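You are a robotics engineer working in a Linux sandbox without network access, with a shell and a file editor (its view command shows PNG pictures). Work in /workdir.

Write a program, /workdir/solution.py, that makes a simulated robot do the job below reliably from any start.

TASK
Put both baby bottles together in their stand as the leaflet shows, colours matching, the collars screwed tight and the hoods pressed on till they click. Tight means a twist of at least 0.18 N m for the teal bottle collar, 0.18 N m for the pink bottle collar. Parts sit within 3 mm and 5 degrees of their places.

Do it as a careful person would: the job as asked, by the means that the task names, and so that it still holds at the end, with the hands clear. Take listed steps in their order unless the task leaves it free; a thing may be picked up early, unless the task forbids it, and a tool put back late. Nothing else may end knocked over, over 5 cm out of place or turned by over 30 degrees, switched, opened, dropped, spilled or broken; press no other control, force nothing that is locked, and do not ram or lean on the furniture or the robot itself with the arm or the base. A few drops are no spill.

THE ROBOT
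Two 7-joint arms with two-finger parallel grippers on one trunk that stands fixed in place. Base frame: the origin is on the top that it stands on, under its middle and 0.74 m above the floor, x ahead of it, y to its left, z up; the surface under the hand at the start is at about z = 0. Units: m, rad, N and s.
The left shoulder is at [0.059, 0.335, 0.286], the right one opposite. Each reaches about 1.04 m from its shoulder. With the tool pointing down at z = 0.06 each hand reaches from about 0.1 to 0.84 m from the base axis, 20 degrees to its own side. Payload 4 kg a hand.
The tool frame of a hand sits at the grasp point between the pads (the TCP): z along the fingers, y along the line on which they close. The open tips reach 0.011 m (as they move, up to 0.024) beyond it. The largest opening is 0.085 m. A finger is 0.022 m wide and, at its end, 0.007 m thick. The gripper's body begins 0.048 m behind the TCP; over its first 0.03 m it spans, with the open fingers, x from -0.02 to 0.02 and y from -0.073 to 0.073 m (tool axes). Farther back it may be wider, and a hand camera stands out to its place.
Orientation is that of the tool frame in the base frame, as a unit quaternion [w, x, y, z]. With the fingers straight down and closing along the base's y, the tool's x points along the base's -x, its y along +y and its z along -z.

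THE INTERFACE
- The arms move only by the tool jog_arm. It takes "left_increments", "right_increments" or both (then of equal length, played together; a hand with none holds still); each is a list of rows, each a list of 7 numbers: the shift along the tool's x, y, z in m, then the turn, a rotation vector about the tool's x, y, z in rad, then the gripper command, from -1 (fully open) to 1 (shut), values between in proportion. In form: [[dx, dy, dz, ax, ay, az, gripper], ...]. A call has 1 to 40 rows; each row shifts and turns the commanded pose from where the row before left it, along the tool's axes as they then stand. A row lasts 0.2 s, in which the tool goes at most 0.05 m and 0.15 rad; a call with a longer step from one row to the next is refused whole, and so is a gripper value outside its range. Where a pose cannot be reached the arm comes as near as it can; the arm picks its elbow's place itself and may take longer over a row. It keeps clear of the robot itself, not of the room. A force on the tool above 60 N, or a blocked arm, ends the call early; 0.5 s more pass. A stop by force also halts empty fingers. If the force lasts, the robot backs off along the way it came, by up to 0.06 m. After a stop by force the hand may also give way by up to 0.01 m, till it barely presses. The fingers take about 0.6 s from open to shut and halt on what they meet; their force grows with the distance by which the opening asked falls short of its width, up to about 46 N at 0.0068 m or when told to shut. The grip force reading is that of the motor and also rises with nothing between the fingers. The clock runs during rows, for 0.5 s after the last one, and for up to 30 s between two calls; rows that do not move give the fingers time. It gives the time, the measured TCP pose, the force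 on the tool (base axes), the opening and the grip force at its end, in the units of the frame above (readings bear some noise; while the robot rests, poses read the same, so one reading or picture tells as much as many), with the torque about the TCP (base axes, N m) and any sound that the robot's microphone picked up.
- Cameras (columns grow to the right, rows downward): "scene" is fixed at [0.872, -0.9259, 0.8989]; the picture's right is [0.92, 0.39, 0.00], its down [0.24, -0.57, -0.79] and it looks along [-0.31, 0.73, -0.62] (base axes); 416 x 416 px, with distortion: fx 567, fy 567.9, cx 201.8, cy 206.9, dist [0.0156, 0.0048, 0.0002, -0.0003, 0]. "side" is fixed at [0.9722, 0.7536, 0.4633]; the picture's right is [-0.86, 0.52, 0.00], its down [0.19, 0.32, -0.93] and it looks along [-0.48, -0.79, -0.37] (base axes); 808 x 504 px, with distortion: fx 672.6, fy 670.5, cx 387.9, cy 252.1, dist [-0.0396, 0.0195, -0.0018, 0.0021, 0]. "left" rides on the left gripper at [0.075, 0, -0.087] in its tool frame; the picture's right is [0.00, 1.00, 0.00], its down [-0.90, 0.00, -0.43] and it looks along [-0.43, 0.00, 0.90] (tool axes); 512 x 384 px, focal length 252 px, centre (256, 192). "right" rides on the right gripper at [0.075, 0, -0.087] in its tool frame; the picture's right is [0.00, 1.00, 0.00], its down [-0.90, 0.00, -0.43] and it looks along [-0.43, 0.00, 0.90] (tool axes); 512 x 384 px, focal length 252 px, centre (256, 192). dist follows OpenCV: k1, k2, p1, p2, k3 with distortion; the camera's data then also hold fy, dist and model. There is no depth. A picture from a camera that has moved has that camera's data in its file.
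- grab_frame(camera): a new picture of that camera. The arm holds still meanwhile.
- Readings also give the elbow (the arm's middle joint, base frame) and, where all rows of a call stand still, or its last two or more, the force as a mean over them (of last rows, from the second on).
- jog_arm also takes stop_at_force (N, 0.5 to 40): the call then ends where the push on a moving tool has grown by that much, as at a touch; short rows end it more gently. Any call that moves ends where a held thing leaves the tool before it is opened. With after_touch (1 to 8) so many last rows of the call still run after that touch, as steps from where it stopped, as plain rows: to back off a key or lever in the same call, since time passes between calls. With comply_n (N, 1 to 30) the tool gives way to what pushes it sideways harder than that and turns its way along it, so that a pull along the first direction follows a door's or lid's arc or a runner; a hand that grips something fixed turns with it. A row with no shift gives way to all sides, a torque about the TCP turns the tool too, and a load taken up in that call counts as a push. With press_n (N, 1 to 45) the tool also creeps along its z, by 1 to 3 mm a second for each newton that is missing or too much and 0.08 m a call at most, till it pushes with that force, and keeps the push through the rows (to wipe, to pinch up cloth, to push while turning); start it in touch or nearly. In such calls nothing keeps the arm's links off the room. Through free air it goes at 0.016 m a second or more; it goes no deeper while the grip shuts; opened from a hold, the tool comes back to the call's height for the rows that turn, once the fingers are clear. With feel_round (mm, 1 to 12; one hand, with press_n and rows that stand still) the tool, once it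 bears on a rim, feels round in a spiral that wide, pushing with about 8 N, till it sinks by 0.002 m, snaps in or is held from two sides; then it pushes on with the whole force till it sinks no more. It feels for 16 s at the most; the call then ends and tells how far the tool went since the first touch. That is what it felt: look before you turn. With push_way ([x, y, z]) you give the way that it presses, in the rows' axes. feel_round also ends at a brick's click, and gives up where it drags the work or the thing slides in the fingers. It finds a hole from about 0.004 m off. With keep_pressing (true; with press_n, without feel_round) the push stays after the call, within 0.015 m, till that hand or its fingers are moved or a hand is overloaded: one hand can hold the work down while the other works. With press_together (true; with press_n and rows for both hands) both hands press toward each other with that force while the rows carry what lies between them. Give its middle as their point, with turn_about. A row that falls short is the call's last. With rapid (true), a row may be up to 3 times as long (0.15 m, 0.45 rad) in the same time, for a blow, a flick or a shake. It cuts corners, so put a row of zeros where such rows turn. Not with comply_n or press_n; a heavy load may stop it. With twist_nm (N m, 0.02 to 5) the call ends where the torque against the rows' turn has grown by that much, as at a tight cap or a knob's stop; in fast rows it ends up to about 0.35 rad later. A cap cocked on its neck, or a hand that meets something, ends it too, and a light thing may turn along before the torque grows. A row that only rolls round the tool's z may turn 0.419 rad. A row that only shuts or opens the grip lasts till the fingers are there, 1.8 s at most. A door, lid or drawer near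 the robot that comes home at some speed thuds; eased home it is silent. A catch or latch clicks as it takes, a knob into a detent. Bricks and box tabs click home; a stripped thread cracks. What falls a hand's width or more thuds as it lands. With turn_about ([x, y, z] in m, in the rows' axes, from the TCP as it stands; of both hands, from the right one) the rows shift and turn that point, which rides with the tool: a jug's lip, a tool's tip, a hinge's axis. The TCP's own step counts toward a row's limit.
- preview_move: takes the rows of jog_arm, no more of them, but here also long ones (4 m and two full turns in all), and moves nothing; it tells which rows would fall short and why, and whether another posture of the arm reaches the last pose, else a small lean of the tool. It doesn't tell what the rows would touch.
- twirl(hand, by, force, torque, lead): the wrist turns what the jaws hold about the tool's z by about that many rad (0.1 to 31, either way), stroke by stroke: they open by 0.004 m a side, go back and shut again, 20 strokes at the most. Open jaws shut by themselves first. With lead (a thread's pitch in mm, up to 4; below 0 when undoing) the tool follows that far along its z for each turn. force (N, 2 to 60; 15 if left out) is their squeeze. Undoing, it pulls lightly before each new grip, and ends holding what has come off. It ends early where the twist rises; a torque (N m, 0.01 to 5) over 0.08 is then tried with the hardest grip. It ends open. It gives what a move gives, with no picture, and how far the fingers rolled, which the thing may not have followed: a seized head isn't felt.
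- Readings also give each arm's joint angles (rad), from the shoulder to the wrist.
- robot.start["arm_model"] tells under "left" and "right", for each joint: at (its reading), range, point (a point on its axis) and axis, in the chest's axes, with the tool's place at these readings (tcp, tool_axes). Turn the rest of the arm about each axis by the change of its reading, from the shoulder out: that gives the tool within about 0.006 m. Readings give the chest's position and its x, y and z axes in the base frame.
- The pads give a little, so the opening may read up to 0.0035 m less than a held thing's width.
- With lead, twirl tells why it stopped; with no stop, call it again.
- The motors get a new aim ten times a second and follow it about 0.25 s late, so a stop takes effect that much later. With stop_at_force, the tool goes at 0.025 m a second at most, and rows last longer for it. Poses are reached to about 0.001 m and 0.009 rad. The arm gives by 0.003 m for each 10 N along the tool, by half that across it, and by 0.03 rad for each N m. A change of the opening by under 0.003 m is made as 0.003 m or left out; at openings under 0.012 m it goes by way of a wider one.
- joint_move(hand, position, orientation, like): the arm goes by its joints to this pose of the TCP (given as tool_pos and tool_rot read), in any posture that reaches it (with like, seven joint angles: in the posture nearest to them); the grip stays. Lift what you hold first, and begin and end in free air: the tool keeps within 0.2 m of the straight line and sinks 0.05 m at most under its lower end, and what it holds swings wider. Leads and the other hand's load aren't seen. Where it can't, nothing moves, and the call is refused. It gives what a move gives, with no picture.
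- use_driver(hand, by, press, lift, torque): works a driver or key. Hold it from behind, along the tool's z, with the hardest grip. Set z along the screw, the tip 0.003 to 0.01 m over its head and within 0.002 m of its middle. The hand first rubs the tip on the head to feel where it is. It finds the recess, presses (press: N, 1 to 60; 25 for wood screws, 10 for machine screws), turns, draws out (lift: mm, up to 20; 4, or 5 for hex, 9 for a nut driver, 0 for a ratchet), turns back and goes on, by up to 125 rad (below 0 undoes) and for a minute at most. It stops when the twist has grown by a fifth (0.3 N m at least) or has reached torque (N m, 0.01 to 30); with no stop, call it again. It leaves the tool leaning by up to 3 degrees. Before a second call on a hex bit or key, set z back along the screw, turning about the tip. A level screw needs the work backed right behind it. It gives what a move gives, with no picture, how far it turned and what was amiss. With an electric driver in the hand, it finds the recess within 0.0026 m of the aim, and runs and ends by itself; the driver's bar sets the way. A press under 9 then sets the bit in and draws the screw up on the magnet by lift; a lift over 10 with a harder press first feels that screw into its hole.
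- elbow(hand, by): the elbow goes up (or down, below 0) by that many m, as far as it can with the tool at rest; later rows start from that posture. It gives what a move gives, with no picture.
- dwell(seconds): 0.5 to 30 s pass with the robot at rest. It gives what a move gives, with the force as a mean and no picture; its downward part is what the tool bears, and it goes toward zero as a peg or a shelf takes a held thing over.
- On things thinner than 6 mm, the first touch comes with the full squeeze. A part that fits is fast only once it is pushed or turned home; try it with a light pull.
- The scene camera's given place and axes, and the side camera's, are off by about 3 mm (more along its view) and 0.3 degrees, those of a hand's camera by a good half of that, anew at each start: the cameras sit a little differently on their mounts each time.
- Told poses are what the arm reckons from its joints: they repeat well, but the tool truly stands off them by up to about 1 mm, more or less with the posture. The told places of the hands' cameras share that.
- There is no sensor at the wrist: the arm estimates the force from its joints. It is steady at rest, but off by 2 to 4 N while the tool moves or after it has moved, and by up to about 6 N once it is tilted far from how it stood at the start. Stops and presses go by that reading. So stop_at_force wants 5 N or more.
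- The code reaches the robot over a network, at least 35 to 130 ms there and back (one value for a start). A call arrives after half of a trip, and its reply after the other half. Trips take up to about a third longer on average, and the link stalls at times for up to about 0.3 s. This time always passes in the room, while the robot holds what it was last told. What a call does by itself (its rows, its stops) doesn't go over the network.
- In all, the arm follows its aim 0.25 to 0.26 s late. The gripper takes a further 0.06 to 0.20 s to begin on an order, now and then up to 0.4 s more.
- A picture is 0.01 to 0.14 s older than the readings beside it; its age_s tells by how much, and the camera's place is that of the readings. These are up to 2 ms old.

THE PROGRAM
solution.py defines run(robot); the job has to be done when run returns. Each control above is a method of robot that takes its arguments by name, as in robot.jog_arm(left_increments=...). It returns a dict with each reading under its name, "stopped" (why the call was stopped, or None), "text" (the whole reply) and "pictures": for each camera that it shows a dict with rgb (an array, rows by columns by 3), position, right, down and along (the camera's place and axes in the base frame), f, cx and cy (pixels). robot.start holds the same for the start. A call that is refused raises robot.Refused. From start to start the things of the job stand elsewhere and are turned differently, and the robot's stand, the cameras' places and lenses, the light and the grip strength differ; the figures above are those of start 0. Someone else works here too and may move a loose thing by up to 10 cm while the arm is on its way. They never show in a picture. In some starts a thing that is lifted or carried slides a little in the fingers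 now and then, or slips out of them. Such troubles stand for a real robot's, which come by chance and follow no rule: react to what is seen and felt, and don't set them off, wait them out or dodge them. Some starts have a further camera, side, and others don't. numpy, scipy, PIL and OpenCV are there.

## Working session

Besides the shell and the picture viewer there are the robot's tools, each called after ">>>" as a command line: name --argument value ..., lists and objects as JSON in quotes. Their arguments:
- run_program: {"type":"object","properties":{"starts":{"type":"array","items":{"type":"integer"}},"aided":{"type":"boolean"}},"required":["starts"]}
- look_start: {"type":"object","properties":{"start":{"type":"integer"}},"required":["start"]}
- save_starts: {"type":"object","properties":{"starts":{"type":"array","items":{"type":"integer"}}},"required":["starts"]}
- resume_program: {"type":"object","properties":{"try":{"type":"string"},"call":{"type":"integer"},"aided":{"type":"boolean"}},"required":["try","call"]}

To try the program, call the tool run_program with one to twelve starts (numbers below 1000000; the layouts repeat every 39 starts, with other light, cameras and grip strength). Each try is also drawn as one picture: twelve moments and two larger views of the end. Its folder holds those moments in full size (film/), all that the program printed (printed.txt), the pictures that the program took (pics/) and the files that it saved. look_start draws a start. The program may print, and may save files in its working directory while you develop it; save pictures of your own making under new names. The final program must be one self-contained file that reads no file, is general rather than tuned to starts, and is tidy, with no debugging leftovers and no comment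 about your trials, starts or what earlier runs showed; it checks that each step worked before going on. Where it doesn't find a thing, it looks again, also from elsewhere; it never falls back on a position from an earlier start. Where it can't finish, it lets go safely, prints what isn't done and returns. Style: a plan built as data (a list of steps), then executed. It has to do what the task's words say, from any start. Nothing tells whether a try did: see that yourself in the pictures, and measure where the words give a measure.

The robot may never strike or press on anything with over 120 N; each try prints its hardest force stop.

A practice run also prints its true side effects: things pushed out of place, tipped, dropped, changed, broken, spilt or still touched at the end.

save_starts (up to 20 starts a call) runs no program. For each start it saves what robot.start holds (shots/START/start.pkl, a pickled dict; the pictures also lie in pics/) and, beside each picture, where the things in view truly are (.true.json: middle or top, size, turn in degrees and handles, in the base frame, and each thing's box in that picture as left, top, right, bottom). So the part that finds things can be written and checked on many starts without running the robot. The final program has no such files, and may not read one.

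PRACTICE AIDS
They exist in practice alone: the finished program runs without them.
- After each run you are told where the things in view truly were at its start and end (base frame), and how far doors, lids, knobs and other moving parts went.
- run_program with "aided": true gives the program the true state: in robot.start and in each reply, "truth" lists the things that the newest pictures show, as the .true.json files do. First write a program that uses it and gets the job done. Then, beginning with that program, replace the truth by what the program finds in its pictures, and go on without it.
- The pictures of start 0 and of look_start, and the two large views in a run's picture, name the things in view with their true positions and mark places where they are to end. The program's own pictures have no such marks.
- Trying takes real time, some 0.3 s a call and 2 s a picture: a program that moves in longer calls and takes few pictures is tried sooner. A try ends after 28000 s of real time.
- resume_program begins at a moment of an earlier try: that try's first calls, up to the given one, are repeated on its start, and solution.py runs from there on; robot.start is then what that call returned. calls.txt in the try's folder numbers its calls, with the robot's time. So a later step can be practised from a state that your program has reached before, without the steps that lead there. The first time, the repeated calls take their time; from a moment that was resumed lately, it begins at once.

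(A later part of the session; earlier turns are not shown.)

View /workdir/tmp/a.png

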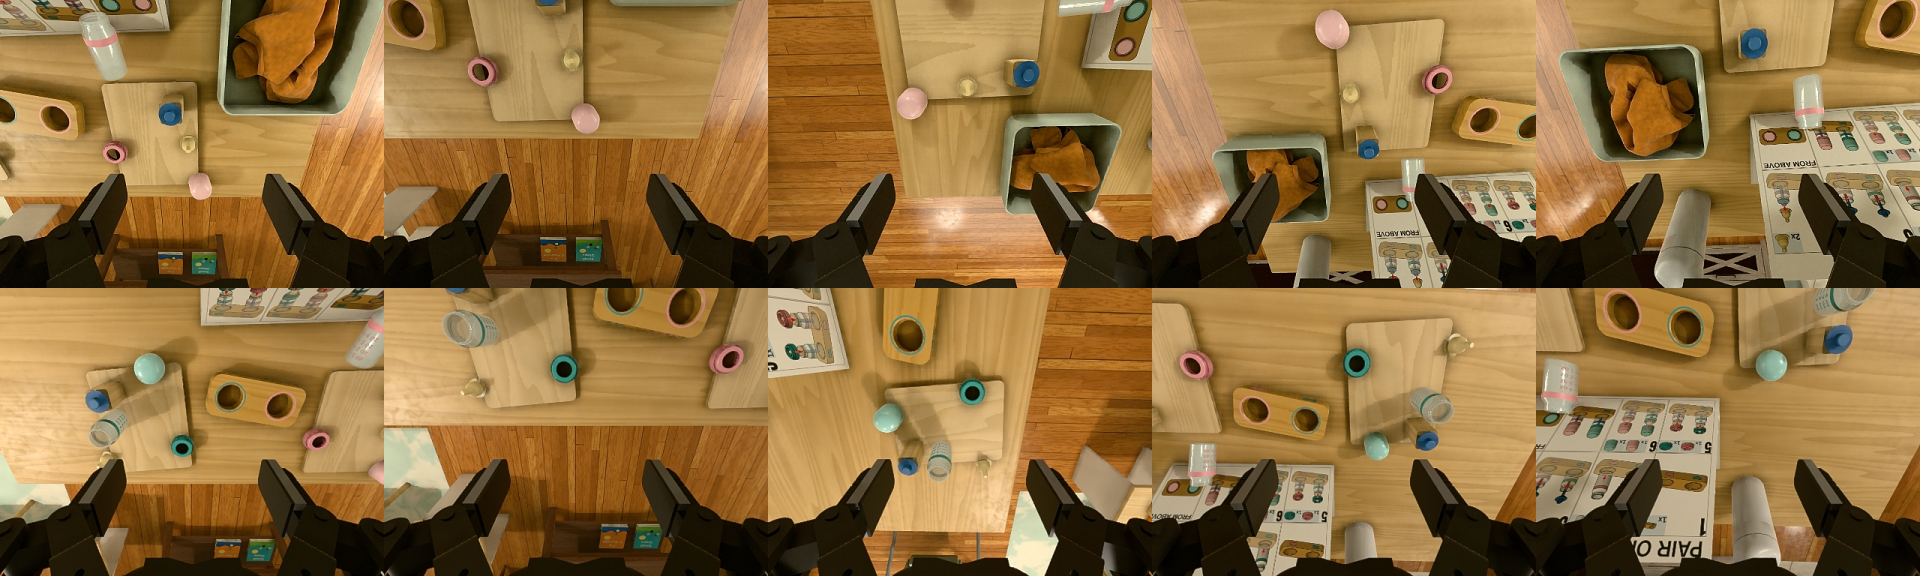

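>>> run_program --starts '[1,2,3,5,6,7,8,10,12,13,14,15]' --aided true

```text
start 1: the program ran to its end; ended at 13 s after 16 calls; force stops 0; side effects: none; picture: runs/012_start1/film.png
truly, at the start (base frame, m): bottle stand middle [0.477, -0.068, 0.015], turned -23.0 degrees; teal baby bottle middle [0.417, -0.197, 0.058], turned 177.0 degrees; bottle vent middle [0.421, -0.326, 0.063], turned 88.0 degrees; bottle nipple middle [0.632, -0.385, 0.027], turned 23.0 degrees; pink baby bottle middle [0.523, 0.189, 0.058], turned -165.0 degrees; bottle vent middle [0.459, 0.252, 0.063], turned 94.0 degrees; bottle nipple middle [0.424, 0.157, 0.03], turned 138.0 degrees; teal bottle collar middle [0.518, -0.234, 0.02], turned 88.0 degrees; teal bottle hood middle [0.548, -0.363, 0.034], turned -85.0 degrees; pink bottle collar middle [0.603, 0.314, 0.019], turned -175.0 degrees; pink bottle hood middle [0.636, 0.21, 0.034], turned 157.0 degrees; left bottle parts board middle [0.507, -0.279, 0.041], turned 88.0 degrees; baby bottle leaflet middle [0.211, 0.063, 0.133], turned 94.0 degrees; right bottle parts board middle [0.547, 0.207, 0.041], turned 94.0 degrees
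truly, at the end (base frame, m): bottle stand middle [0.477, -0.068, 0.015], turned -23.0 degrees; teal baby bottle middle [0.417, -0.197, 0.058], turned 177.0 degrees; bottle vent middle [0.421, -0.326, 0.063], turned 88.0 degrees; bottle nipple middle [0.632, -0.385, 0.027], turned 23.0 degrees; pink baby bottle middle [0.523, 0.189, 0.058], turned -165.0 degrees; bottle vent middle [0.459, 0.252, 0.063], turned 94.0 degrees; bottle nipple middle [0.424, 0.157, 0.03], turned 138.0 degrees; teal bottle collar middle [0.518, -0.234, 0.02], turned 88.0 degrees; teal bottle hood middle [0.548, -0.363, 0.034], turned -85.0 degrees; pink bottle collar middle [0.603, 0.314, 0.019], turned -175.0 degrees; pink bottle hood middle [0.636, 0.21, 0.034], turned 157.0 degrees; baby bottle leaflet middle [0.211, 0.063, 0.133], turned 94.0 degrees; left bottle parts board middle [0.507, -0.279, 0.041], turned 88.0 degrees; right bottle parts board middle [0.547, 0.207, 0.041], turned 94.0 degrees; orange t-shirt middle [0.333, 0.492, 0.033], its own corners (two of the hem, then the upper outer ends) [[0.388, 0.523, 0.006], [0.377, 0.457, 0.006], [0.352, 0.408, 0.008], [0.305, 0.516, 0.005]], the middle of its top edge [0.333, 0.43, 0.031], 21% lying open; small laundry bin middle [0.345, 0.485, 0.038], turned 90.0 degrees

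start 2: the program ran to its end; ended at 13 s after 16 calls; force stops 0; side effects: none; picture: runs/012_start2/film.png
truly, at the start (base frame, m): bottle stand middle [0.479, -0.068, 0.015], turned 1.0 degrees; teal baby bottle middle [0.497, -0.231, 0.058], turned -107.0 degrees; bottle vent middle [0.468, -0.359, 0.063], turned 102.0 degrees; bottle nipple middle [0.603, -0.378, 0.03], turned -33.0 degrees; pink baby bottle middle [0.398, 0.121, 0.058], turned -39.0 degrees; bottle vent middle [0.444, 0.26, 0.063], turned 88.0 degrees; bottle nipple middle [0.593, 0.26, 0.03], turned -36.0 degrees; teal bottle collar middle [0.604, -0.193, 0.02], turned -109.0 degrees; teal bottle hood middle [0.613, -0.282, 0.034], turned 18.0 degrees; pink bottle collar middle [0.551, 0.137, 0.02], turned 23.0 degrees; pink bottle hood middle [0.665, 0.164, 0.032], turned 14.0 degrees; left bottle parts board middle [0.541, -0.293, 0.041], turned 102.0 degrees; right bottle parts board middle [0.527, 0.206, 0.041], turned 88.0 degrees; baby bottle leaflet middle [0.209, -0.023, 0.133], turned 78.0 degrees
truly, at the end (base frame, m): bottle stand middle [0.479, -0.068, 0.015], turned 1.0 degrees; teal baby bottle middle [0.497, -0.231, 0.058], turned -107.0 degrees; bottle vent middle [0.468, -0.359, 0.063], turned 102.0 degrees; bottle nipple middle [0.603, -0.378, 0.03], turned -33.0 degrees; pink baby bottle middle [0.398, 0.121, 0.058], turned -39.0 degrees; bottle vent middle [0.444, 0.26, 0.063], turned 88.0 degrees; bottle nipple middle [0.593, 0.26, 0.03], turned -36.0 degrees; teal bottle collar middle [0.604, -0.193, 0.02], turned -109.0 degrees; teal bottle hood middle [0.613, -0.282, 0.034], turned 18.0 degrees; pink bottle collar middle [0.551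, 0.137, 0.02], turned 23.0 degrees; pink bottle hood middle [0.665, 0.164, 0.032], turned 14.0 degrees; right bottle parts board middle [0.527, 0.206, 0.041], turned 88.0 degrees; left bottle parts board middle [0.541, -0.293, 0.041], turned 102.0 degrees; baby bottle leaflet middle [0.209, -0.023, 0.133], turned 78.0 degrees; orange t-shirt middle [0.333, 0.492, 0.033], its own corners (two of the hem, then the upper outer ends) [[0.388, 0.523, 0.006], [0.377, 0.457, 0.006], [0.352, 0.408, 0.008], [0.305, 0.516, 0.005]], the middle of its top edge [0.333, 0.43, 0.031], 21% lying open; small laundry bin middle [0.345, 0.485, 0.038], turned 90.0 degrees

start 3: the program ran to its end; ended at 9 s after 16 calls; force stops 0; side effects: none; picture: runs/012_start3/film.png
truly, at the start (base frame, m): bottle stand middle [0.431, 0.099, 0.015], turned 174.0 degrees; teal baby bottle middle [0.502, -0.163, 0.058], turned 95.0 degrees; bottle vent middle [0.385, -0.182, 0.063], turned 86.0 degrees; bottle nipple middle [0.464, -0.091, 0.03], turned -95.0 degrees; pink baby bottle middle [0.411, 0.271, 0.058], turned 93.0 degrees; bottle vent middle [0.396, 0.365, 0.063], turned 93.0 degrees; bottle nipple middle [0.494, 0.435, 0.026], turned -78.0 degrees; teal bottle collar middle [0.584, -0.069, 0.02], turned 144.0 degrees; teal bottle hood middle [0.611, -0.2, 0.032], turned -114.0 degrees; pink bottle collar middle [0.517, 0.234, 0.02], turned -178.0 degrees; pink bottle hood middle [0.59, 0.295, 0.034], turned -16.0 degrees; left bottle parts board middle [0.473, -0.139, 0.041], turned 86.0 degrees; baby bottle leaflet middle [0.176, 0.005, 0.133], turned 86.0 degrees; right bottle parts board middle [0.484, 0.32, 0.041], turned 93.0 degrees; small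 laundry bin middle [0.295, 0.585, 0.038], turned 90.0 degrees; orange t-shirt middle [0.283, 0.592, 0.033], its own corners (two of the hem, then the upper outer ends) [[0.338, 0.623, 0.006], [0.327, 0.557, 0.006], [0.302, 0.508, 0.008], [0.255, 0.616, 0.005]], the middle of its top edge [0.283, 0.53, 0.031], 21% lying open
truly, at the end (base frame, m): bottle stand middle [0.431, 0.099, 0.015], turned 174.0 degrees; teal baby bottle middle [0.502, -0.163, 0.058], turned 95.0 degrees; bottle vent middle [0.385, -0.182, 0.063], turned 86.0 degrees; bottle nipple middle [0.464, -0.091, 0.03], turned -95.0 degrees; pink baby bottle middle [0.411, 0.271, 0.058], turned 93.0 degrees; bottle vent middle [0.396, 0.365, 0.063], turned 93.0 degrees; bottle nipple middle [0.494, 0.435, 0.026], turned -78.0 degrees; teal bottle collar middle [0.584, -0.069, 0.02], turned 144.0 degrees; teal bottle hood middle [0.611, -0.2, 0.032], turned -114.0 degrees; pink bottle collar middle [0.517, 0.234, 0.02], turned -178.0 degrees; pink bottle hood middle [0.59, 0.295, 0.034], turned -16.0 degrees; right bottle parts board middle [0.484, 0.32, 0.041], turned 93.0 degrees; left bottle parts board middle [0.473, -0.139, 0.041], turned 86.0 degrees
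left None 0.036614887682471425
right None 0.033300600595184464
left None 0.045721876601906845
right None 0.04280759278445817
left None 0.23534629803759394
right None 0.25216948665530486

start 5: the program ran to its end; ended at 13 s after 16 calls; force stops 0; side effects: none; picture: runs/012_start5/film.png
truly, at the start (base frame, m): bottle stand middle [0.509, -0.034, 0.015], turned 103.0 degrees; teal baby bottle middle [0.391, -0.202, 0.058], turned 5.0 degrees; bottle vent middle [0.422, -0.318, 0.063], turned 91.0 degrees; bottle nipple middle [0.581, -0.2, 0.03], turned -17.0 degrees; pink baby bottle middle [0.384, 0.156, 0.058], turned -86.0 degrees; bottle vent middle [0.422, 0.279, 0.063], turned 90.0 degrees; bottle nipple middle [0.576, 0.219, 0.03], turned 166.0 degrees; teal bottle collar middle [0.561, -0.376, 0.017], turned 119.0 degrees; teal bottle hood middle [0.622, -0.277, 0.034], turned 127.0 degrees; pink bottle collar middle [0.575, 0.123, 0.018], turned -72.0 degrees; pink bottle hood middle [0.623, 0.295, 0.034], turned 2.0 degrees; right bottle parts board middle [0.507, 0.23, 0.041], turned 90.0 degrees; left bottle parts board middle [0.506, -0.267, 0.041], turned 91.0 degrees; baby bottle leaflet middle [0.217, -0.057, 0.133], turned 98.0 degrees; small laundry bin middle [0.345, 0.485, 0.038], turned 90.0 degrees; orange t-shirt middle [0.333, 0.492, 0.033], its own corners (two of the hem, then the upper outer ends) [[0.388, 0.523, 0.006], [0.377, 0.457, 0.006], [0.352, 0.408, 0.008], [0.305, 0.516, 0.005]], the middle of its top edge [0.333, 0.43, 0.031], 21% lying open
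truly, at the end (base frame, m): bottle stand middle [0.509, -0.034, 0.015], turned 103.0 degrees; teal baby bottle middle [0.391, -0.202, 0.058], turned 5.0 degrees; bottle vent middle [0.422, -0.318, 0.063], turned 91.0 degrees; bottle nipple middle [0.581, -0.2, 0.03], turned -17.0 degrees; pink baby bottle middle [0.384, 0.156, 0.058], turned -86.0 degrees; bottle vent middle [0.422, 0.279, 0.063], turned 90.0 degrees; bottle nipple middle [0.576, 0.219, 0.03], turned 166.0 degrees; teal bottle collar middle [0.561, -0.376, 0.017], turned 119.0 degrees; teal bottle hood middle [0.622, -0.277, 0.034], turned 127.0 degrees; pink bottle collar middle [0.575, 0.123, 0.018], turned -72.0 degrees; pink bottle hood middle [0.623, 0.295, 0.034], turned 2.0 degrees; left bottle parts board middle [0.506, -0.267, 0.041], turned 91.0 degrees; right bottle parts board middle [0.507, 0.23, 0.041], turned 90.0 degrees; baby bottle leaflet middle [0.217, -0.057, 0.133], turned 98.0 degrees; orange t-shirt middle [0.333, 0.492, 0.033], its own corners (two of the hem, then the upper outer ends) [[0.388, 0.523, 0.006], [0.377, 0.457, 0.006], [0.352, 0.408, 0.008], [0.305, 0.516, 0.005]], the middle of its top edge [0.333, 0.43, 0.031], 21% lying open; small laundry bin middle [0.345, 0.485, 0.038], turned 90.0 degrees

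start 6: the program ran to its end; ended at 12 s after 16 calls; force stops 0; side effects: none; picture: runs/012_start6/film.png
truly, at the start (base frame, m): bottle stand middle [0.506, -0.017, 0.015], turned -73.0 degrees; teal baby bottle middle [0.408, -0.263, 0.058], turned -45.0 degrees; bottle vent middle [0.434, -0.353, 0.063], turned 89.0 degrees; bottle nipple middle [0.642, -0.362, 0.03], turned -85.0 degrees; pink baby bottle middle [0.421, 0.146, 0.058], turned -7.0 degrees; bottle vent middle [0.413, 0.28, 0.063], turned 91.0 degrees; bottle nipple middle [0.521, 0.227, 0.03], turned 129.0 degrees; teal bottle collar middle [0.655, -0.262, 0.018], turned -12.0 degrees; teal bottle hood middle [0.557, -0.235, 0.034], turned 72.0 degrees; pink bottle collar middle [0.63, 0.316, 0.017], turned 70.0 degrees; pink bottle hood middle [0.627, 0.165, 0.034], turned -82.0 degrees; right bottle parts board middle [0.499, 0.232, 0.041], turned 91.0 degrees; left bottle parts board middle [0.519, -0.304, 0.041], turned 89.0 degrees; baby bottle leaflet middle [0.222, 0.024, 0.133], turned 92.0 degrees; small laundry bin middle [0.345, 0.485, 0.038], turned 90.0 degrees; orange t-shirt middle [0.333, 0.492, 0.033], its own corners (two of the hem, then the upper outer ends) [[0.388, 0.523, 0.006], [0.377, 0.457, 0.006], [0.352, 0.408, 0.008], [0.305, 0.516, 0.005]], the middle of its top edge [0.333, 0.43, 0.031], 21% lying open
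truly, at the end (base frame, m): bottle stand middle [0.506, -0.017, 0.015], turned -73.0 degrees; teal baby bottle middle [0.408, -0.263, 0.058], turned -45.0 degrees; bottle vent middle [0.434, -0.353, 0.063], turned 89.0 degrees; bottle nipple middle [0.642, -0.362, 0.03], turned -85.0 degrees; pink baby bottle middle [0.421, 0.146, 0.058], turned -7.0 degrees; bottle vent middle [0.413, 0.28, 0.063], turned 91.0 degrees; bottle nipple middle [0.521, 0.227, 0.03], turned 129.0 degrees; teal bottle collar middle [0.655, -0.262, 0.018], turned -12.0 degrees; teal bottle hood middle [0.557, -0.235, 0.034], turned 72.0 degrees; pink bottle collar middle [0.63, 0.316, 0.017], turned 70.0 degrees; pink bottle hood middle [0.627, 0.165, 0.034], turned -82.0 degrees; baby bottle leaflet middle [0.222, 0.024, 0.133], turned 92.0 degrees; right bottle parts board middle [0.499, 0.232, 0.041], turned 91.0 degrees; left bottle parts board middle [0.519, -0.304, 0.041], turned 89.0 degrees; orange t-shirt middle [0.333, 0.492, 0.033], its own corners (two of the hem, then the upper outer ends) [[0.388, 0.523, 0.006], [0.377, 0.457, 0.006], [0.352, 0.408, 0.008], [0.305, 0.516, 0.005]], the middle of its top edge [0.333, 0.43, 0.031], 21% lying open; small laundry bin middle [0.345, 0.485, 0.038], turned 90.0 degrees

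start 7: the program ran to its end; ended at 13 s after 16 calls; force stops 0; side effects: none; picture: runs/012_start7/film.png
truly, at the start (base frame, m): bottle stand middle [0.495, -0.182, 0.015], turned -13.0 degrees; teal baby bottle middle [0.424, -0.319, 0.058], turned 76.0 degrees; bottle vent middle [0.433, -0.42, 0.063], turned 91.0 degrees; bottle nipple middle [0.536, -0.455, 0.03], turned 9.0 degrees; pink baby bottle middle [0.591, 0.135, 0.058], turned 86.0 degrees; bottle vent middle [0.417, 0.194, 0.063], turned 87.0 degrees; bottle nipple middle [0.517, 0.236, 0.03], turned -8.0 degrees; teal bottle collar middle [0.603, -0.324, 0.02], turned 132.0 degrees; teal bottle hood middle [0.662, -0.431, 0.031], turned 40.0 degrees; pink bottle collar middle [0.615, 0.044, 0.017], turned -145.0 degrees; pink bottle hood middle [0.599, 0.217, 0.034], turned 11.0 degrees; right bottle parts board middle [0.499, 0.14, 0.041], turned 87.0 degrees; left bottle parts board middle [0.517, -0.368, 0.041], turned 91.0 degrees; baby bottle leaflet middle [0.22, -0.025, 0.133], turned 89.0 degrees; small laundry bin middle [0.345, 0.385, 0.038], turned 90.0 degrees; orange t-shirt middle [0.333, 0.392, 0.033], its own corners (two of the hem, then the upper outer ends) [[0.388, 0.423, 0.006], [0.377, 0.357, 0.006], [0.352, 0.308, 0.008], [0.305, 0.416, 0.005]], the middle of its top edge [0.333, 0.33, 0.031], 21% lying open
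truly, at the end (base frame, m): bottle stand middle [0.495, -0.182, 0.015], turned -13.0 degrees; teal baby bottle middle [0.424, -0.319, 0.058], turned 76.0 degrees; bottle vent middle [0.433, -0.42, 0.063], turned 91.0 degrees; bottle nipple middle [0.536, -0.455, 0.03], turned 9.0 degrees; pink baby bottle middle [0.591, 0.135, 0.058], turned 86.0 degrees; bottle vent middle [0.417, 0.194, 0.063], turned 87.0 degrees; bottle nipple middle [0.517, 0.236, 0.03], turned -8.0 degrees; teal bottle collar middle [0.603, -0.324, 0.02], turned 132.0 degrees; teal bottle hood middle [0.662, -0.431, 0.031], turned 40.0 degrees; pink bottle collar middle [0.615, 0.044, 0.017], turned -145.0 degrees; pink bottle hood middle [0.599, 0.217, 0.034], turned 11.0 degrees; orange t-shirt middle [0.333, 0.392, 0.033], its own corners (two of the hem, then the upper outer ends) [[0.388, 0.423, 0.006], [0.377, 0.357, 0.006], [0.352, 0.308, 0.008], [0.305, 0.416, 0.005]], the middle of its top edge [0.333, 0.33, 0.031], 21% lying open; small laundry bin middle [0.345, 0.385, 0.038], turned 90.0 degrees; right bottle parts board middle [0.499, 0.14, 0.041], turned 87.0 degrees; baby bottle leaflet middle [0.22, -0.025, 0.133], turned 89.0 degrees; left bottle parts board middle [0.517, -0.368, 0.041], turned 91.0 degrees

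start 8: the program ran to its end; ended at 9 s after 16 calls; force stops 0; side effects: none; picture: runs/012_start8/film.png
truly, at the start (base frame, m): bottle stand middle [0.523, -0.115, 0.015], turned -149.0 degrees; teal baby bottle middle [0.394, -0.315, 0.058], turned -148.0 degrees; bottle vent middle [0.435, -0.42, 0.063], turned 90.0 degrees; bottle nipple middle [0.535, -0.465, 0.03], turned -103.0 degrees; pink baby bottle middle [0.394, 0.045, 0.058], turned 154.0 degrees; bottle vent middle [0.447, 0.175, 0.063], turned 85.0 degrees; bottle nipple middle [0.654, 0.091, 0.03], turned -172.0 degrees; teal bottle collar middle [0.542, -0.321, 0.02], turned -97.0 degrees; teal bottle hood middle [0.651, -0.451, 0.032], turned 61.0 degrees; pink bottle collar middle [0.502, 0.083, 0.02], turned -99.0 degrees; pink bottle hood middle [0.632, 0.17, 0.034], turned 162.0 degrees; right bottle parts board middle [0.527, 0.118, 0.041], turned 85.0 degrees; left bottle parts board middle [0.52, -0.37, 0.041], turned 90.0 degrees; baby bottle leaflet middle [0.226, -0.059, 0.133], turned 91.0 degrees; small laundry bin middle [0.345, 0.385, 0.038], turned 90.0 degrees; orange t-shirt middle [0.333, 0.392, 0.033], its own corners (two of the hem, then the upper outer ends) [[0.388, 0.423, 0.006], [0.377, 0.357, 0.006], [0.352, 0.308, 0.008], [0.305, 0.416, 0.005]], the middle of its top edge [0.333, 0.33, 0.031], 21% lying open
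truly, at the end (base frame, m): bottle stand middle [0.523, -0.115, 0.015], turned -149.0 degrees; teal baby bottle middle [0.394, -0.315, 0.058], turned -148.0 degrees; bottle vent middle [0.435, -0.42, 0.063], turned 90.0 degrees; bottle nipple middle [0.535, -0.465, 0.03], turned -103.0 degrees; pink baby bottle middle [0.394, 0.045, 0.058], turned 154.0 degrees; bottle vent middle [0.447, 0.175, 0.063], turned 85.0 degrees; bottle nipple middle [0.654, 0.091, 0.03], turned -172.0 degrees; teal bottle collar middle [0.542, -0.321, 0.02], turned -97.0 degrees; teal bottle hood middle [0.651, -0.451, 0.032], turned 61.0 degrees; pink bottle collar middle [0.502, 0.083, 0.02], turned -99.0 degrees; pink bottle hood middle [0.632, 0.17, 0.034], turned 162.0 degrees; left bottle parts board middle [0.52, -0.37, 0.041], turned 90.0 degrees; right bottle parts board middle [0.527, 0.118, 0.041], turned 85.0 degrees; small laundry bin middle [0.345, 0.385, 0.038], turned 90.0 degrees; orange t-shirt middle [0.333, 0.392, 0.033], its own corners (two of the hem, then the upper outer ends) [[0.388, 0.423, 0.006], [0.377, 0.357, 0.006], [0.352, 0.308, 0.008], [0.305, 0.416, 0.005]], the middle of its top edge [0.333, 0.33, 0.031], 21% lying open
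left None 0.029004310024546266
right None 0.03175122044898427
left None 0.03870258389306839
right None 0.04183443557644821
left None 0.24509175832736607
right None 0.23048440294301917

start 10: the program ran to its end; ended at 13 s after 16 calls; force stops 0; side effects: none; picture: runs/012_start10/film.png
truly, at the start (base frame, m): bottle stand middle [0.524, -0.042, 0.015], turned 113.0 degrees; teal baby bottle middle [0.441, -0.258, 0.058], turned -163.0 degrees; bottle vent middle [0.419, -0.327, 0.063], turned 80.0 degrees; bottle nipple middle [0.537, -0.385, 0.03], turned 1.0 degrees; pink baby bottle middle [0.534, 0.345, 0.026], turned 0.0 degrees; bottle vent middle [0.435, 0.23, 0.063], turned 90.0 degrees; bottle nipple middle [0.429, 0.133, 0.03], turned 103.0 degrees; teal bottle collar middle [0.625, -0.253, 0.02], turned -142.0 degrees; teal bottle hood middle [0.619, -0.355, 0.034], turned 85.0 degrees; pink bottle collar middle [0.601, 0.116, 0.02], turned 68.0 degrees; pink bottle hood middle [0.662, 0.2, 0.031], turned -101.0 degrees; left bottle parts board middle [0.511, -0.293, 0.041], turned 80.0 degrees; baby bottle leaflet middle [0.241, -0.14, 0.133], turned 91.0 degrees; right bottle parts board middle [0.52, 0.18, 0.041], turned 90.0 degrees; orange t-shirt middle [0.333, 0.442, 0.033], its own corners (two of the hem, then the upper outer ends) [[0.388, 0.473, 0.006], [0.377, 0.407, 0.006], [0.352, 0.358, 0.008], [0.305, 0.466, 0.005]], the middle of its top edge [0.333, 0.38, 0.031], 21% lying open; small laundry bin middle [0.345, 0.435, 0.038], turned 90.0 degrees
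truly, at the end (base frame, m): bottle stand middle [0.524, -0.042, 0.015], turned 113.0 degrees; teal baby bottle middle [0.441, -0.258, 0.058], turned -163.0 degrees; bottle vent middle [0.419, -0.327, 0.063], turned 80.0 degrees; bottle nipple middle [0.537, -0.385, 0.03], turned 1.0 degrees; pink baby bottle middle [0.534, 0.345, 0.026], turned 0.0 degrees; bottle vent middle [0.435, 0.23, 0.063], turned 90.0 degrees; bottle nipple middle [0.429, 0.133, 0.03], turned 103.0 degrees; teal bottle collar middle [0.625, -0.253, 0.02], turned -142.0 degrees; teal bottle hood middle [0.619, -0.355, 0.034], turned 85.0 degrees; pink bottle collar middle [0.601, 0.116, 0.02], turned 68.0 degrees; pink bottle hood middle [0.662, 0.2, 0.031], turned -101.0 degrees; baby bottle leaflet middle [0.241, -0.14, 0.133], turned 91.0 degrees; left bottle parts board middle [0.511, -0.293, 0.041], turned 80.0 degrees; right bottle parts board middle [0.52, 0.18, 0.041], turned 90.0 degrees; orange t-shirt middle [0.333, 0.442, 0.033], its own corners (two of the hem, then the upper outer ends) [[0.388, 0.473, 0.006], [0.377, 0.407, 0.006], [0.352, 0.358, 0.008], [0.305, 0.466, 0.005]], the middle of its top edge [0.333, 0.38, 0.031], 21% lying open; small laundry bin middle [0.345, 0.435, 0.038], turned 90.0 degrees

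start 12: the program ran to its end; ended at 13 s after 16 calls; force stops 0; side effects: none; picture: runs/012_start12/film.png
truly, at the start (base frame, m): bottle stand middle [0.491, -0.026, 0.015], turned -147.0 degrees; teal baby bottle middle [0.421, -0.181, 0.058], turned -85.0 degrees; bottle vent middle [0.423, -0.33, 0.063], turned 83.0 degrees; bottle nipple middle [0.513, -0.365, 0.03], turned 95.0 degrees; pink baby bottle middle [0.639, 0.154, 0.058], turned -49.0 degrees; bottle vent middle [0.452, 0.276, 0.063], turned 97.0 degrees; bottle nipple middle [0.42, 0.195, 0.03], turned 16.0 degrees; teal bottle collar middle [0.537, -0.197, 0.02], turned -169.0 degrees; teal bottle hood middle [0.624, -0.247, 0.034], turned 96.0 degrees; pink bottle collar middle [0.528, 0.29, 0.02], turned -178.0 degrees; pink bottle hood middle [0.509, 0.117, 0.031], turned -129.0 degrees; left bottle parts board middle [0.514, -0.292, 0.041], turned 83.0 degrees; baby bottle leaflet middle [0.215, 0.07, 0.133], turned 87.0 degrees; right bottle parts board middle [0.542, 0.236, 0.041], turned 97.0 degrees; small laundry bin middle [0.345, 0.485, 0.038], turned 90.0 degrees; orange t-shirt middle [0.333, 0.492, 0.033], its own corners (two of the hem, then the upper outer ends) [[0.388, 0.523, 0.006], [0.377, 0.457, 0.006], [0.352, 0.408, 0.008], [0.305, 0.516, 0.005]], the middle of its top edge [0.333, 0.43, 0.031], 21% lying open
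truly, at the end (base frame, m): bottle stand middle [0.491, -0.026, 0.015], turned -147.0 degrees; teal baby bottle middle [0.421, -0.181, 0.058], turned -85.0 degrees; bottle vent middle [0.423, -0.33, 0.063], turned 83.0 degrees; bottle nipple middle [0.513, -0.365, 0.03], turned 95.0 degrees; pink baby bottle middle [0.639, 0.154, 0.058], turned -49.0 degrees; bottle vent middle [0.452, 0.276, 0.063], turned 97.0 degrees; bottle nipple middle [0.42, 0.195, 0.03], turned 16.0 degrees; teal bottle collar middle [0.537, -0.197, 0.02], turned -169.0 degrees; teal bottle hood middle [0.624, -0.247, 0.034], turned 96.0 degrees; pink bottle collar middle [0.528, 0.29, 0.02], turned -178.0 degrees; pink bottle hood middle [0.509, 0.117, 0.031], turned -129.0 degrees; baby bottle leaflet middle [0.215, 0.07, 0.133], turned 87.0 degrees; left bottle parts board middle [0.514, -0.292, 0.041], turned 83.0 degrees; right bottle parts board middle [0.542, 0.236, 0.041], turned 97.0 degrees; orange t-shirt middle [0.333, 0.492, 0.033], its own corners (two of the hem, then the upper outer ends) [[0.388, 0.523, 0.006], [0.377, 0.457, 0.006], [0.352, 0.408, 0.008], [0.305, 0.516, 0.005]], the middle of its top edge [0.333, 0.43, 0.031], 21% lying open; small laundry bin middle [0.345, 0.485, 0.038], turned 90.0 degrees

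start 13: the program ran to its end; ended at 13 s after 16 calls; force stops 0; side effects: none; picture: runs/012_start13/film.png
truly, at the start (base frame, m): bottle stand middle [0.479, -0.103, 0.015], turned 139.0 degrees; teal baby bottle middle [0.443, -0.34, 0.058], turned 78.0 degrees; bottle vent middle [0.414, -0.43, 0.063], turned 78.0 degrees; bottle nipple middle [0.639, -0.397, 0.03], turned 108.0 degrees; pink baby bottle middle [0.489, 0.21, 0.058], turned -147.0 degrees; bottle vent middle [0.413, 0.183, 0.063], turned 93.0 degrees; bottle nipple middle [0.511, 0.059, 0.03], turned -30.0 degrees; teal bottle collar middle [0.527, -0.316, 0.02], turned -133.0 degrees; teal bottle hood middle [0.593, -0.471, 0.034], turned 163.0 degrees; pink bottle collar middle [0.631, 0.068, 0.02], turned 27.0 degrees; pink bottle hood middle [0.415, 0.054, 0.034], turned 79.0 degrees; baby bottle leaflet middle [0.214, 0.0, 0.133], turned 86.0 degrees; right bottle parts board middle [0.501, 0.136, 0.041], turned 93.0 degrees; left bottle parts board middle [0.507, -0.399, 0.041], turned 78.0 degrees; orange t-shirt middle [0.333, 0.392, 0.033], its own corners (two of the hem, then the upper outer ends) [[0.388, 0.423, 0.006], [0.377, 0.357, 0.006], [0.352, 0.308, 0.008], [0.305, 0.416, 0.005]], the middle of its top edge [0.333, 0.33, 0.031], 21% lying open; small laundry bin middle [0.345, 0.385, 0.038], turned 90.0 degrees
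truly, at the end (base frame, m): bottle stand middle [0.479, -0.103, 0.015], turned 139.0 degrees; teal baby bottle middle [0.443, -0.34, 0.058], turned 78.0 degrees; bottle vent middle [0.414, -0.43, 0.063], turned 78.0 degrees; bottle nipple middle [0.639, -0.397, 0.03], turned 108.0 degrees; pink baby bottle middle [0.489, 0.21, 0.058], turned -147.0 degrees; bottle vent middle [0.413, 0.183, 0.063], turned 93.0 degrees; bottle nipple middle [0.511, 0.059, 0.03], turned -30.0 degrees; teal bottle collar middle [0.527, -0.316, 0.02], turned -133.0 degrees; teal bottle hood middle [0.593, -0.471, 0.034], turned 163.0 degrees; pink bottle collar middle [0.631, 0.068, 0.02], turned 27.0 degrees; pink bottle hood middle [0.415, 0.054, 0.034], turned 79.0 degrees; orange t-shirt middle [0.333, 0.392, 0.033], its own corners (two of the hem, then the upper outer ends) [[0.388, 0.423, 0.006], [0.377, 0.357, 0.006], [0.352, 0.308, 0.008], [0.305, 0.416, 0.005]], the middle of its top edge [0.333, 0.33, 0.031], 21% lying open; small laundry bin middle [0.345, 0.385, 0.038], turned 90.0 degrees; right bottle parts board middle [0.501, 0.136, 0.041], turned 93.0 degrees; baby bottle leaflet middle [0.214, 0.0, 0.133], turned 86.0 degrees; left bottle parts board middle [0.507, -0.399, 0.041], turned 78.0 degrees

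start 14: the program ran to its end; ended at 14 s after 16 calls; force stops 0; side effects: none; picture: runs/012_start14/film.png
truly, at the start (base frame, m): bottle stand middle [0.462, -0.025, 0.015], turned -2.0 degrees; teal baby bottle middle [0.422, -0.251, 0.058], turned -115.0 degrees; bottle vent middle [0.435, -0.32, 0.063], turned 90.0 degrees; bottle nipple middle [0.661, -0.209, 0.027], turned 67.0 degrees; pink baby bottle middle [0.549, 0.4, 0.026], turned 177.0 degrees; bottle vent middle [0.468, 0.297, 0.063], turned 82.0 degrees; bottle nipple middle [0.633, 0.139, 0.03], turned -162.0 degrees; teal bottle collar middle [0.636, -0.375, 0.017], turned 46.0 degrees; teal bottle hood middle [0.449, -0.16, 0.032], turned -9.0 degrees; pink bottle collar middle [0.647, 0.334, 0.017], turned -92.0 degrees; pink bottle hood middle [0.526, 0.143, 0.034], turned -158.0 degrees; right bottle parts board middle [0.545, 0.236, 0.041], turned 82.0 degrees; left bottle parts board middle [0.52, -0.27, 0.041], turned 90.0 degrees; baby bottle leaflet middle [0.214, 0.028, 0.133], turned 89.0 degrees; small laundry bin middle [0.345, 0.485, 0.038], turned 90.0 degrees; orange t-shirt middle [0.333, 0.492, 0.033], its own corners (two of the hem, then the upper outer ends) [[0.388, 0.523, 0.006], [0.377, 0.457, 0.006], [0.352, 0.408, 0.008], [0.305, 0.516, 0.005]], the middle of its top edge [0.333, 0.43, 0.031], 21% lying open
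truly, at the end (base frame, m): bottle stand middle [0.462, -0.025, 0.015], turned -2.0 degrees; teal baby bottle middle [0.422, -0.251, 0.058], turned -115.0 degrees; bottle vent middle [0.435, -0.32, 0.063], turned 90.0 degrees; bottle nipple middle [0.661, -0.209, 0.027], turned 67.0 degrees; pink baby bottle middle [0.549, 0.4, 0.026], turned 177.0 degrees; bottle vent middle [0.468, 0.297, 0.063], turned 82.0 degrees; bottle nipple middle [0.633, 0.139, 0.03], turned -162.0 degrees; teal bottle collar middle [0.636, -0.375, 0.017], turned 46.0 degrees; teal bottle hood middle [0.449, -0.16, 0.032], turned -9.0 degrees; pink bottle collar middle [0.647, 0.334, 0.017], turned -92.0 degrees; pink bottle hood middle [0.526, 0.143, 0.034], turned -158.0 degrees; baby bottle leaflet middle [0.214, 0.028, 0.133], turned 89.0 degrees; left bottle parts board middle [0.52, -0.27, 0.041], turned 90.0 degrees; right bottle parts board middle [0.545, 0.236, 0.041], turned 82.0 degrees; orange t-shirt middle [0.333, 0.492, 0.033], its own corners (two of the hem, then the upper outer ends) [[0.388, 0.523, 0.006], [0.377, 0.457, 0.006], [0.352, 0.408, 0.008], [0.305, 0.516, 0.005]], the middle of its top edge [0.333, 0.43, 0.031], 21% lying open; small laundry bin middle [0.345, 0.485, 0.038], turned 90.0 degrees

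start 15: the program ran to its end; ended at 13 s after 16 calls; force stops 0; side effects: none; picture: runs/012_start15/film.png
truly, at the start (base frame, m): bottle stand middle [0.474, -0.018, 0.015], turned -89.0 degrees; teal baby bottle middle [0.456, -0.213, 0.058], turned 8.0 degrees; bottle vent middle [0.435, -0.32, 0.063], turned 90.0 degrees; bottle nipple middle [0.52, -0.32, 0.03], turned 90.0 degrees; pink baby bottle middle [0.389, 0.157, 0.058], turned 103.0 degrees; bottle vent middle [0.414, 0.268, 0.063], turned 91.0 degrees; bottle nipple middle [0.605, 0.164, 0.03], turned -72.0 degrees; teal bottle collar middle [0.656, -0.216, 0.018], turned 145.0 degrees; teal bottle hood middle [0.549, -0.183, 0.034], turned -121.0 degrees; pink bottle collar middle [0.511, 0.175, 0.02], turned 91.0 degrees; pink bottle hood middle [0.567, 0.278, 0.034], turned -134.0 degrees; left bottle parts board middle [0.52, -0.27, 0.041], turned 90.0 degrees; baby bottle leaflet middle [0.205, -0.004, 0.133], turned 86.0 degrees; right bottle parts board middle [0.5, 0.22, 0.041], turned 91.0 degrees
truly, at the end (base frame, m): bottle stand middle [0.474, -0.018, 0.015], turned -89.0 degrees; teal baby bottle middle [0.456, -0.213, 0.058], turned 8.0 degrees; bottle vent middle [0.435, -0.32, 0.063], turned 90.0 degrees; bottle nipple middle [0.52, -0.32, 0.03], turned 90.0 degrees; pink baby bottle middle [0.389, 0.157, 0.058], turned 103.0 degrees; bottle vent middle [0.414, 0.268, 0.063], turned 91.0 degrees; bottle nipple middle [0.605, 0.164, 0.03], turned -72.0 degrees; teal bottle collar middle [0.656, -0.216, 0.018], turned 145.0 degrees; teal bottle hood middle [0.549, -0.183, 0.034], turned -121.0 degrees; pink bottle collar middle [0.511,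 0.175, 0.02], turned 91.0 degrees; pink bottle hood middle [0.567, 0.278, 0.034], turned -134.0 degrees; right bottle parts board middle [0.5, 0.22, 0.041], turned 91.0 degrees; left bottle parts board middle [0.52, -0.27, 0.041], turned 90.0 degrees; baby bottle leaflet middle [0.205, -0.004, 0.133], turned 86.0 degrees; orange t-shirt middle [0.333, 0.492, 0.033], its own corners (two of the hem, then the upper outer ends) [[0.388, 0.523, 0.006], [0.377, 0.457, 0.006], [0.352, 0.408, 0.008], [0.305, 0.516, 0.005]], the middle of its top edge [0.333, 0.43, 0.031], 21% lying open; small laundry bin middle [0.345, 0.485, 0.038], turned 90.0 degrees
```

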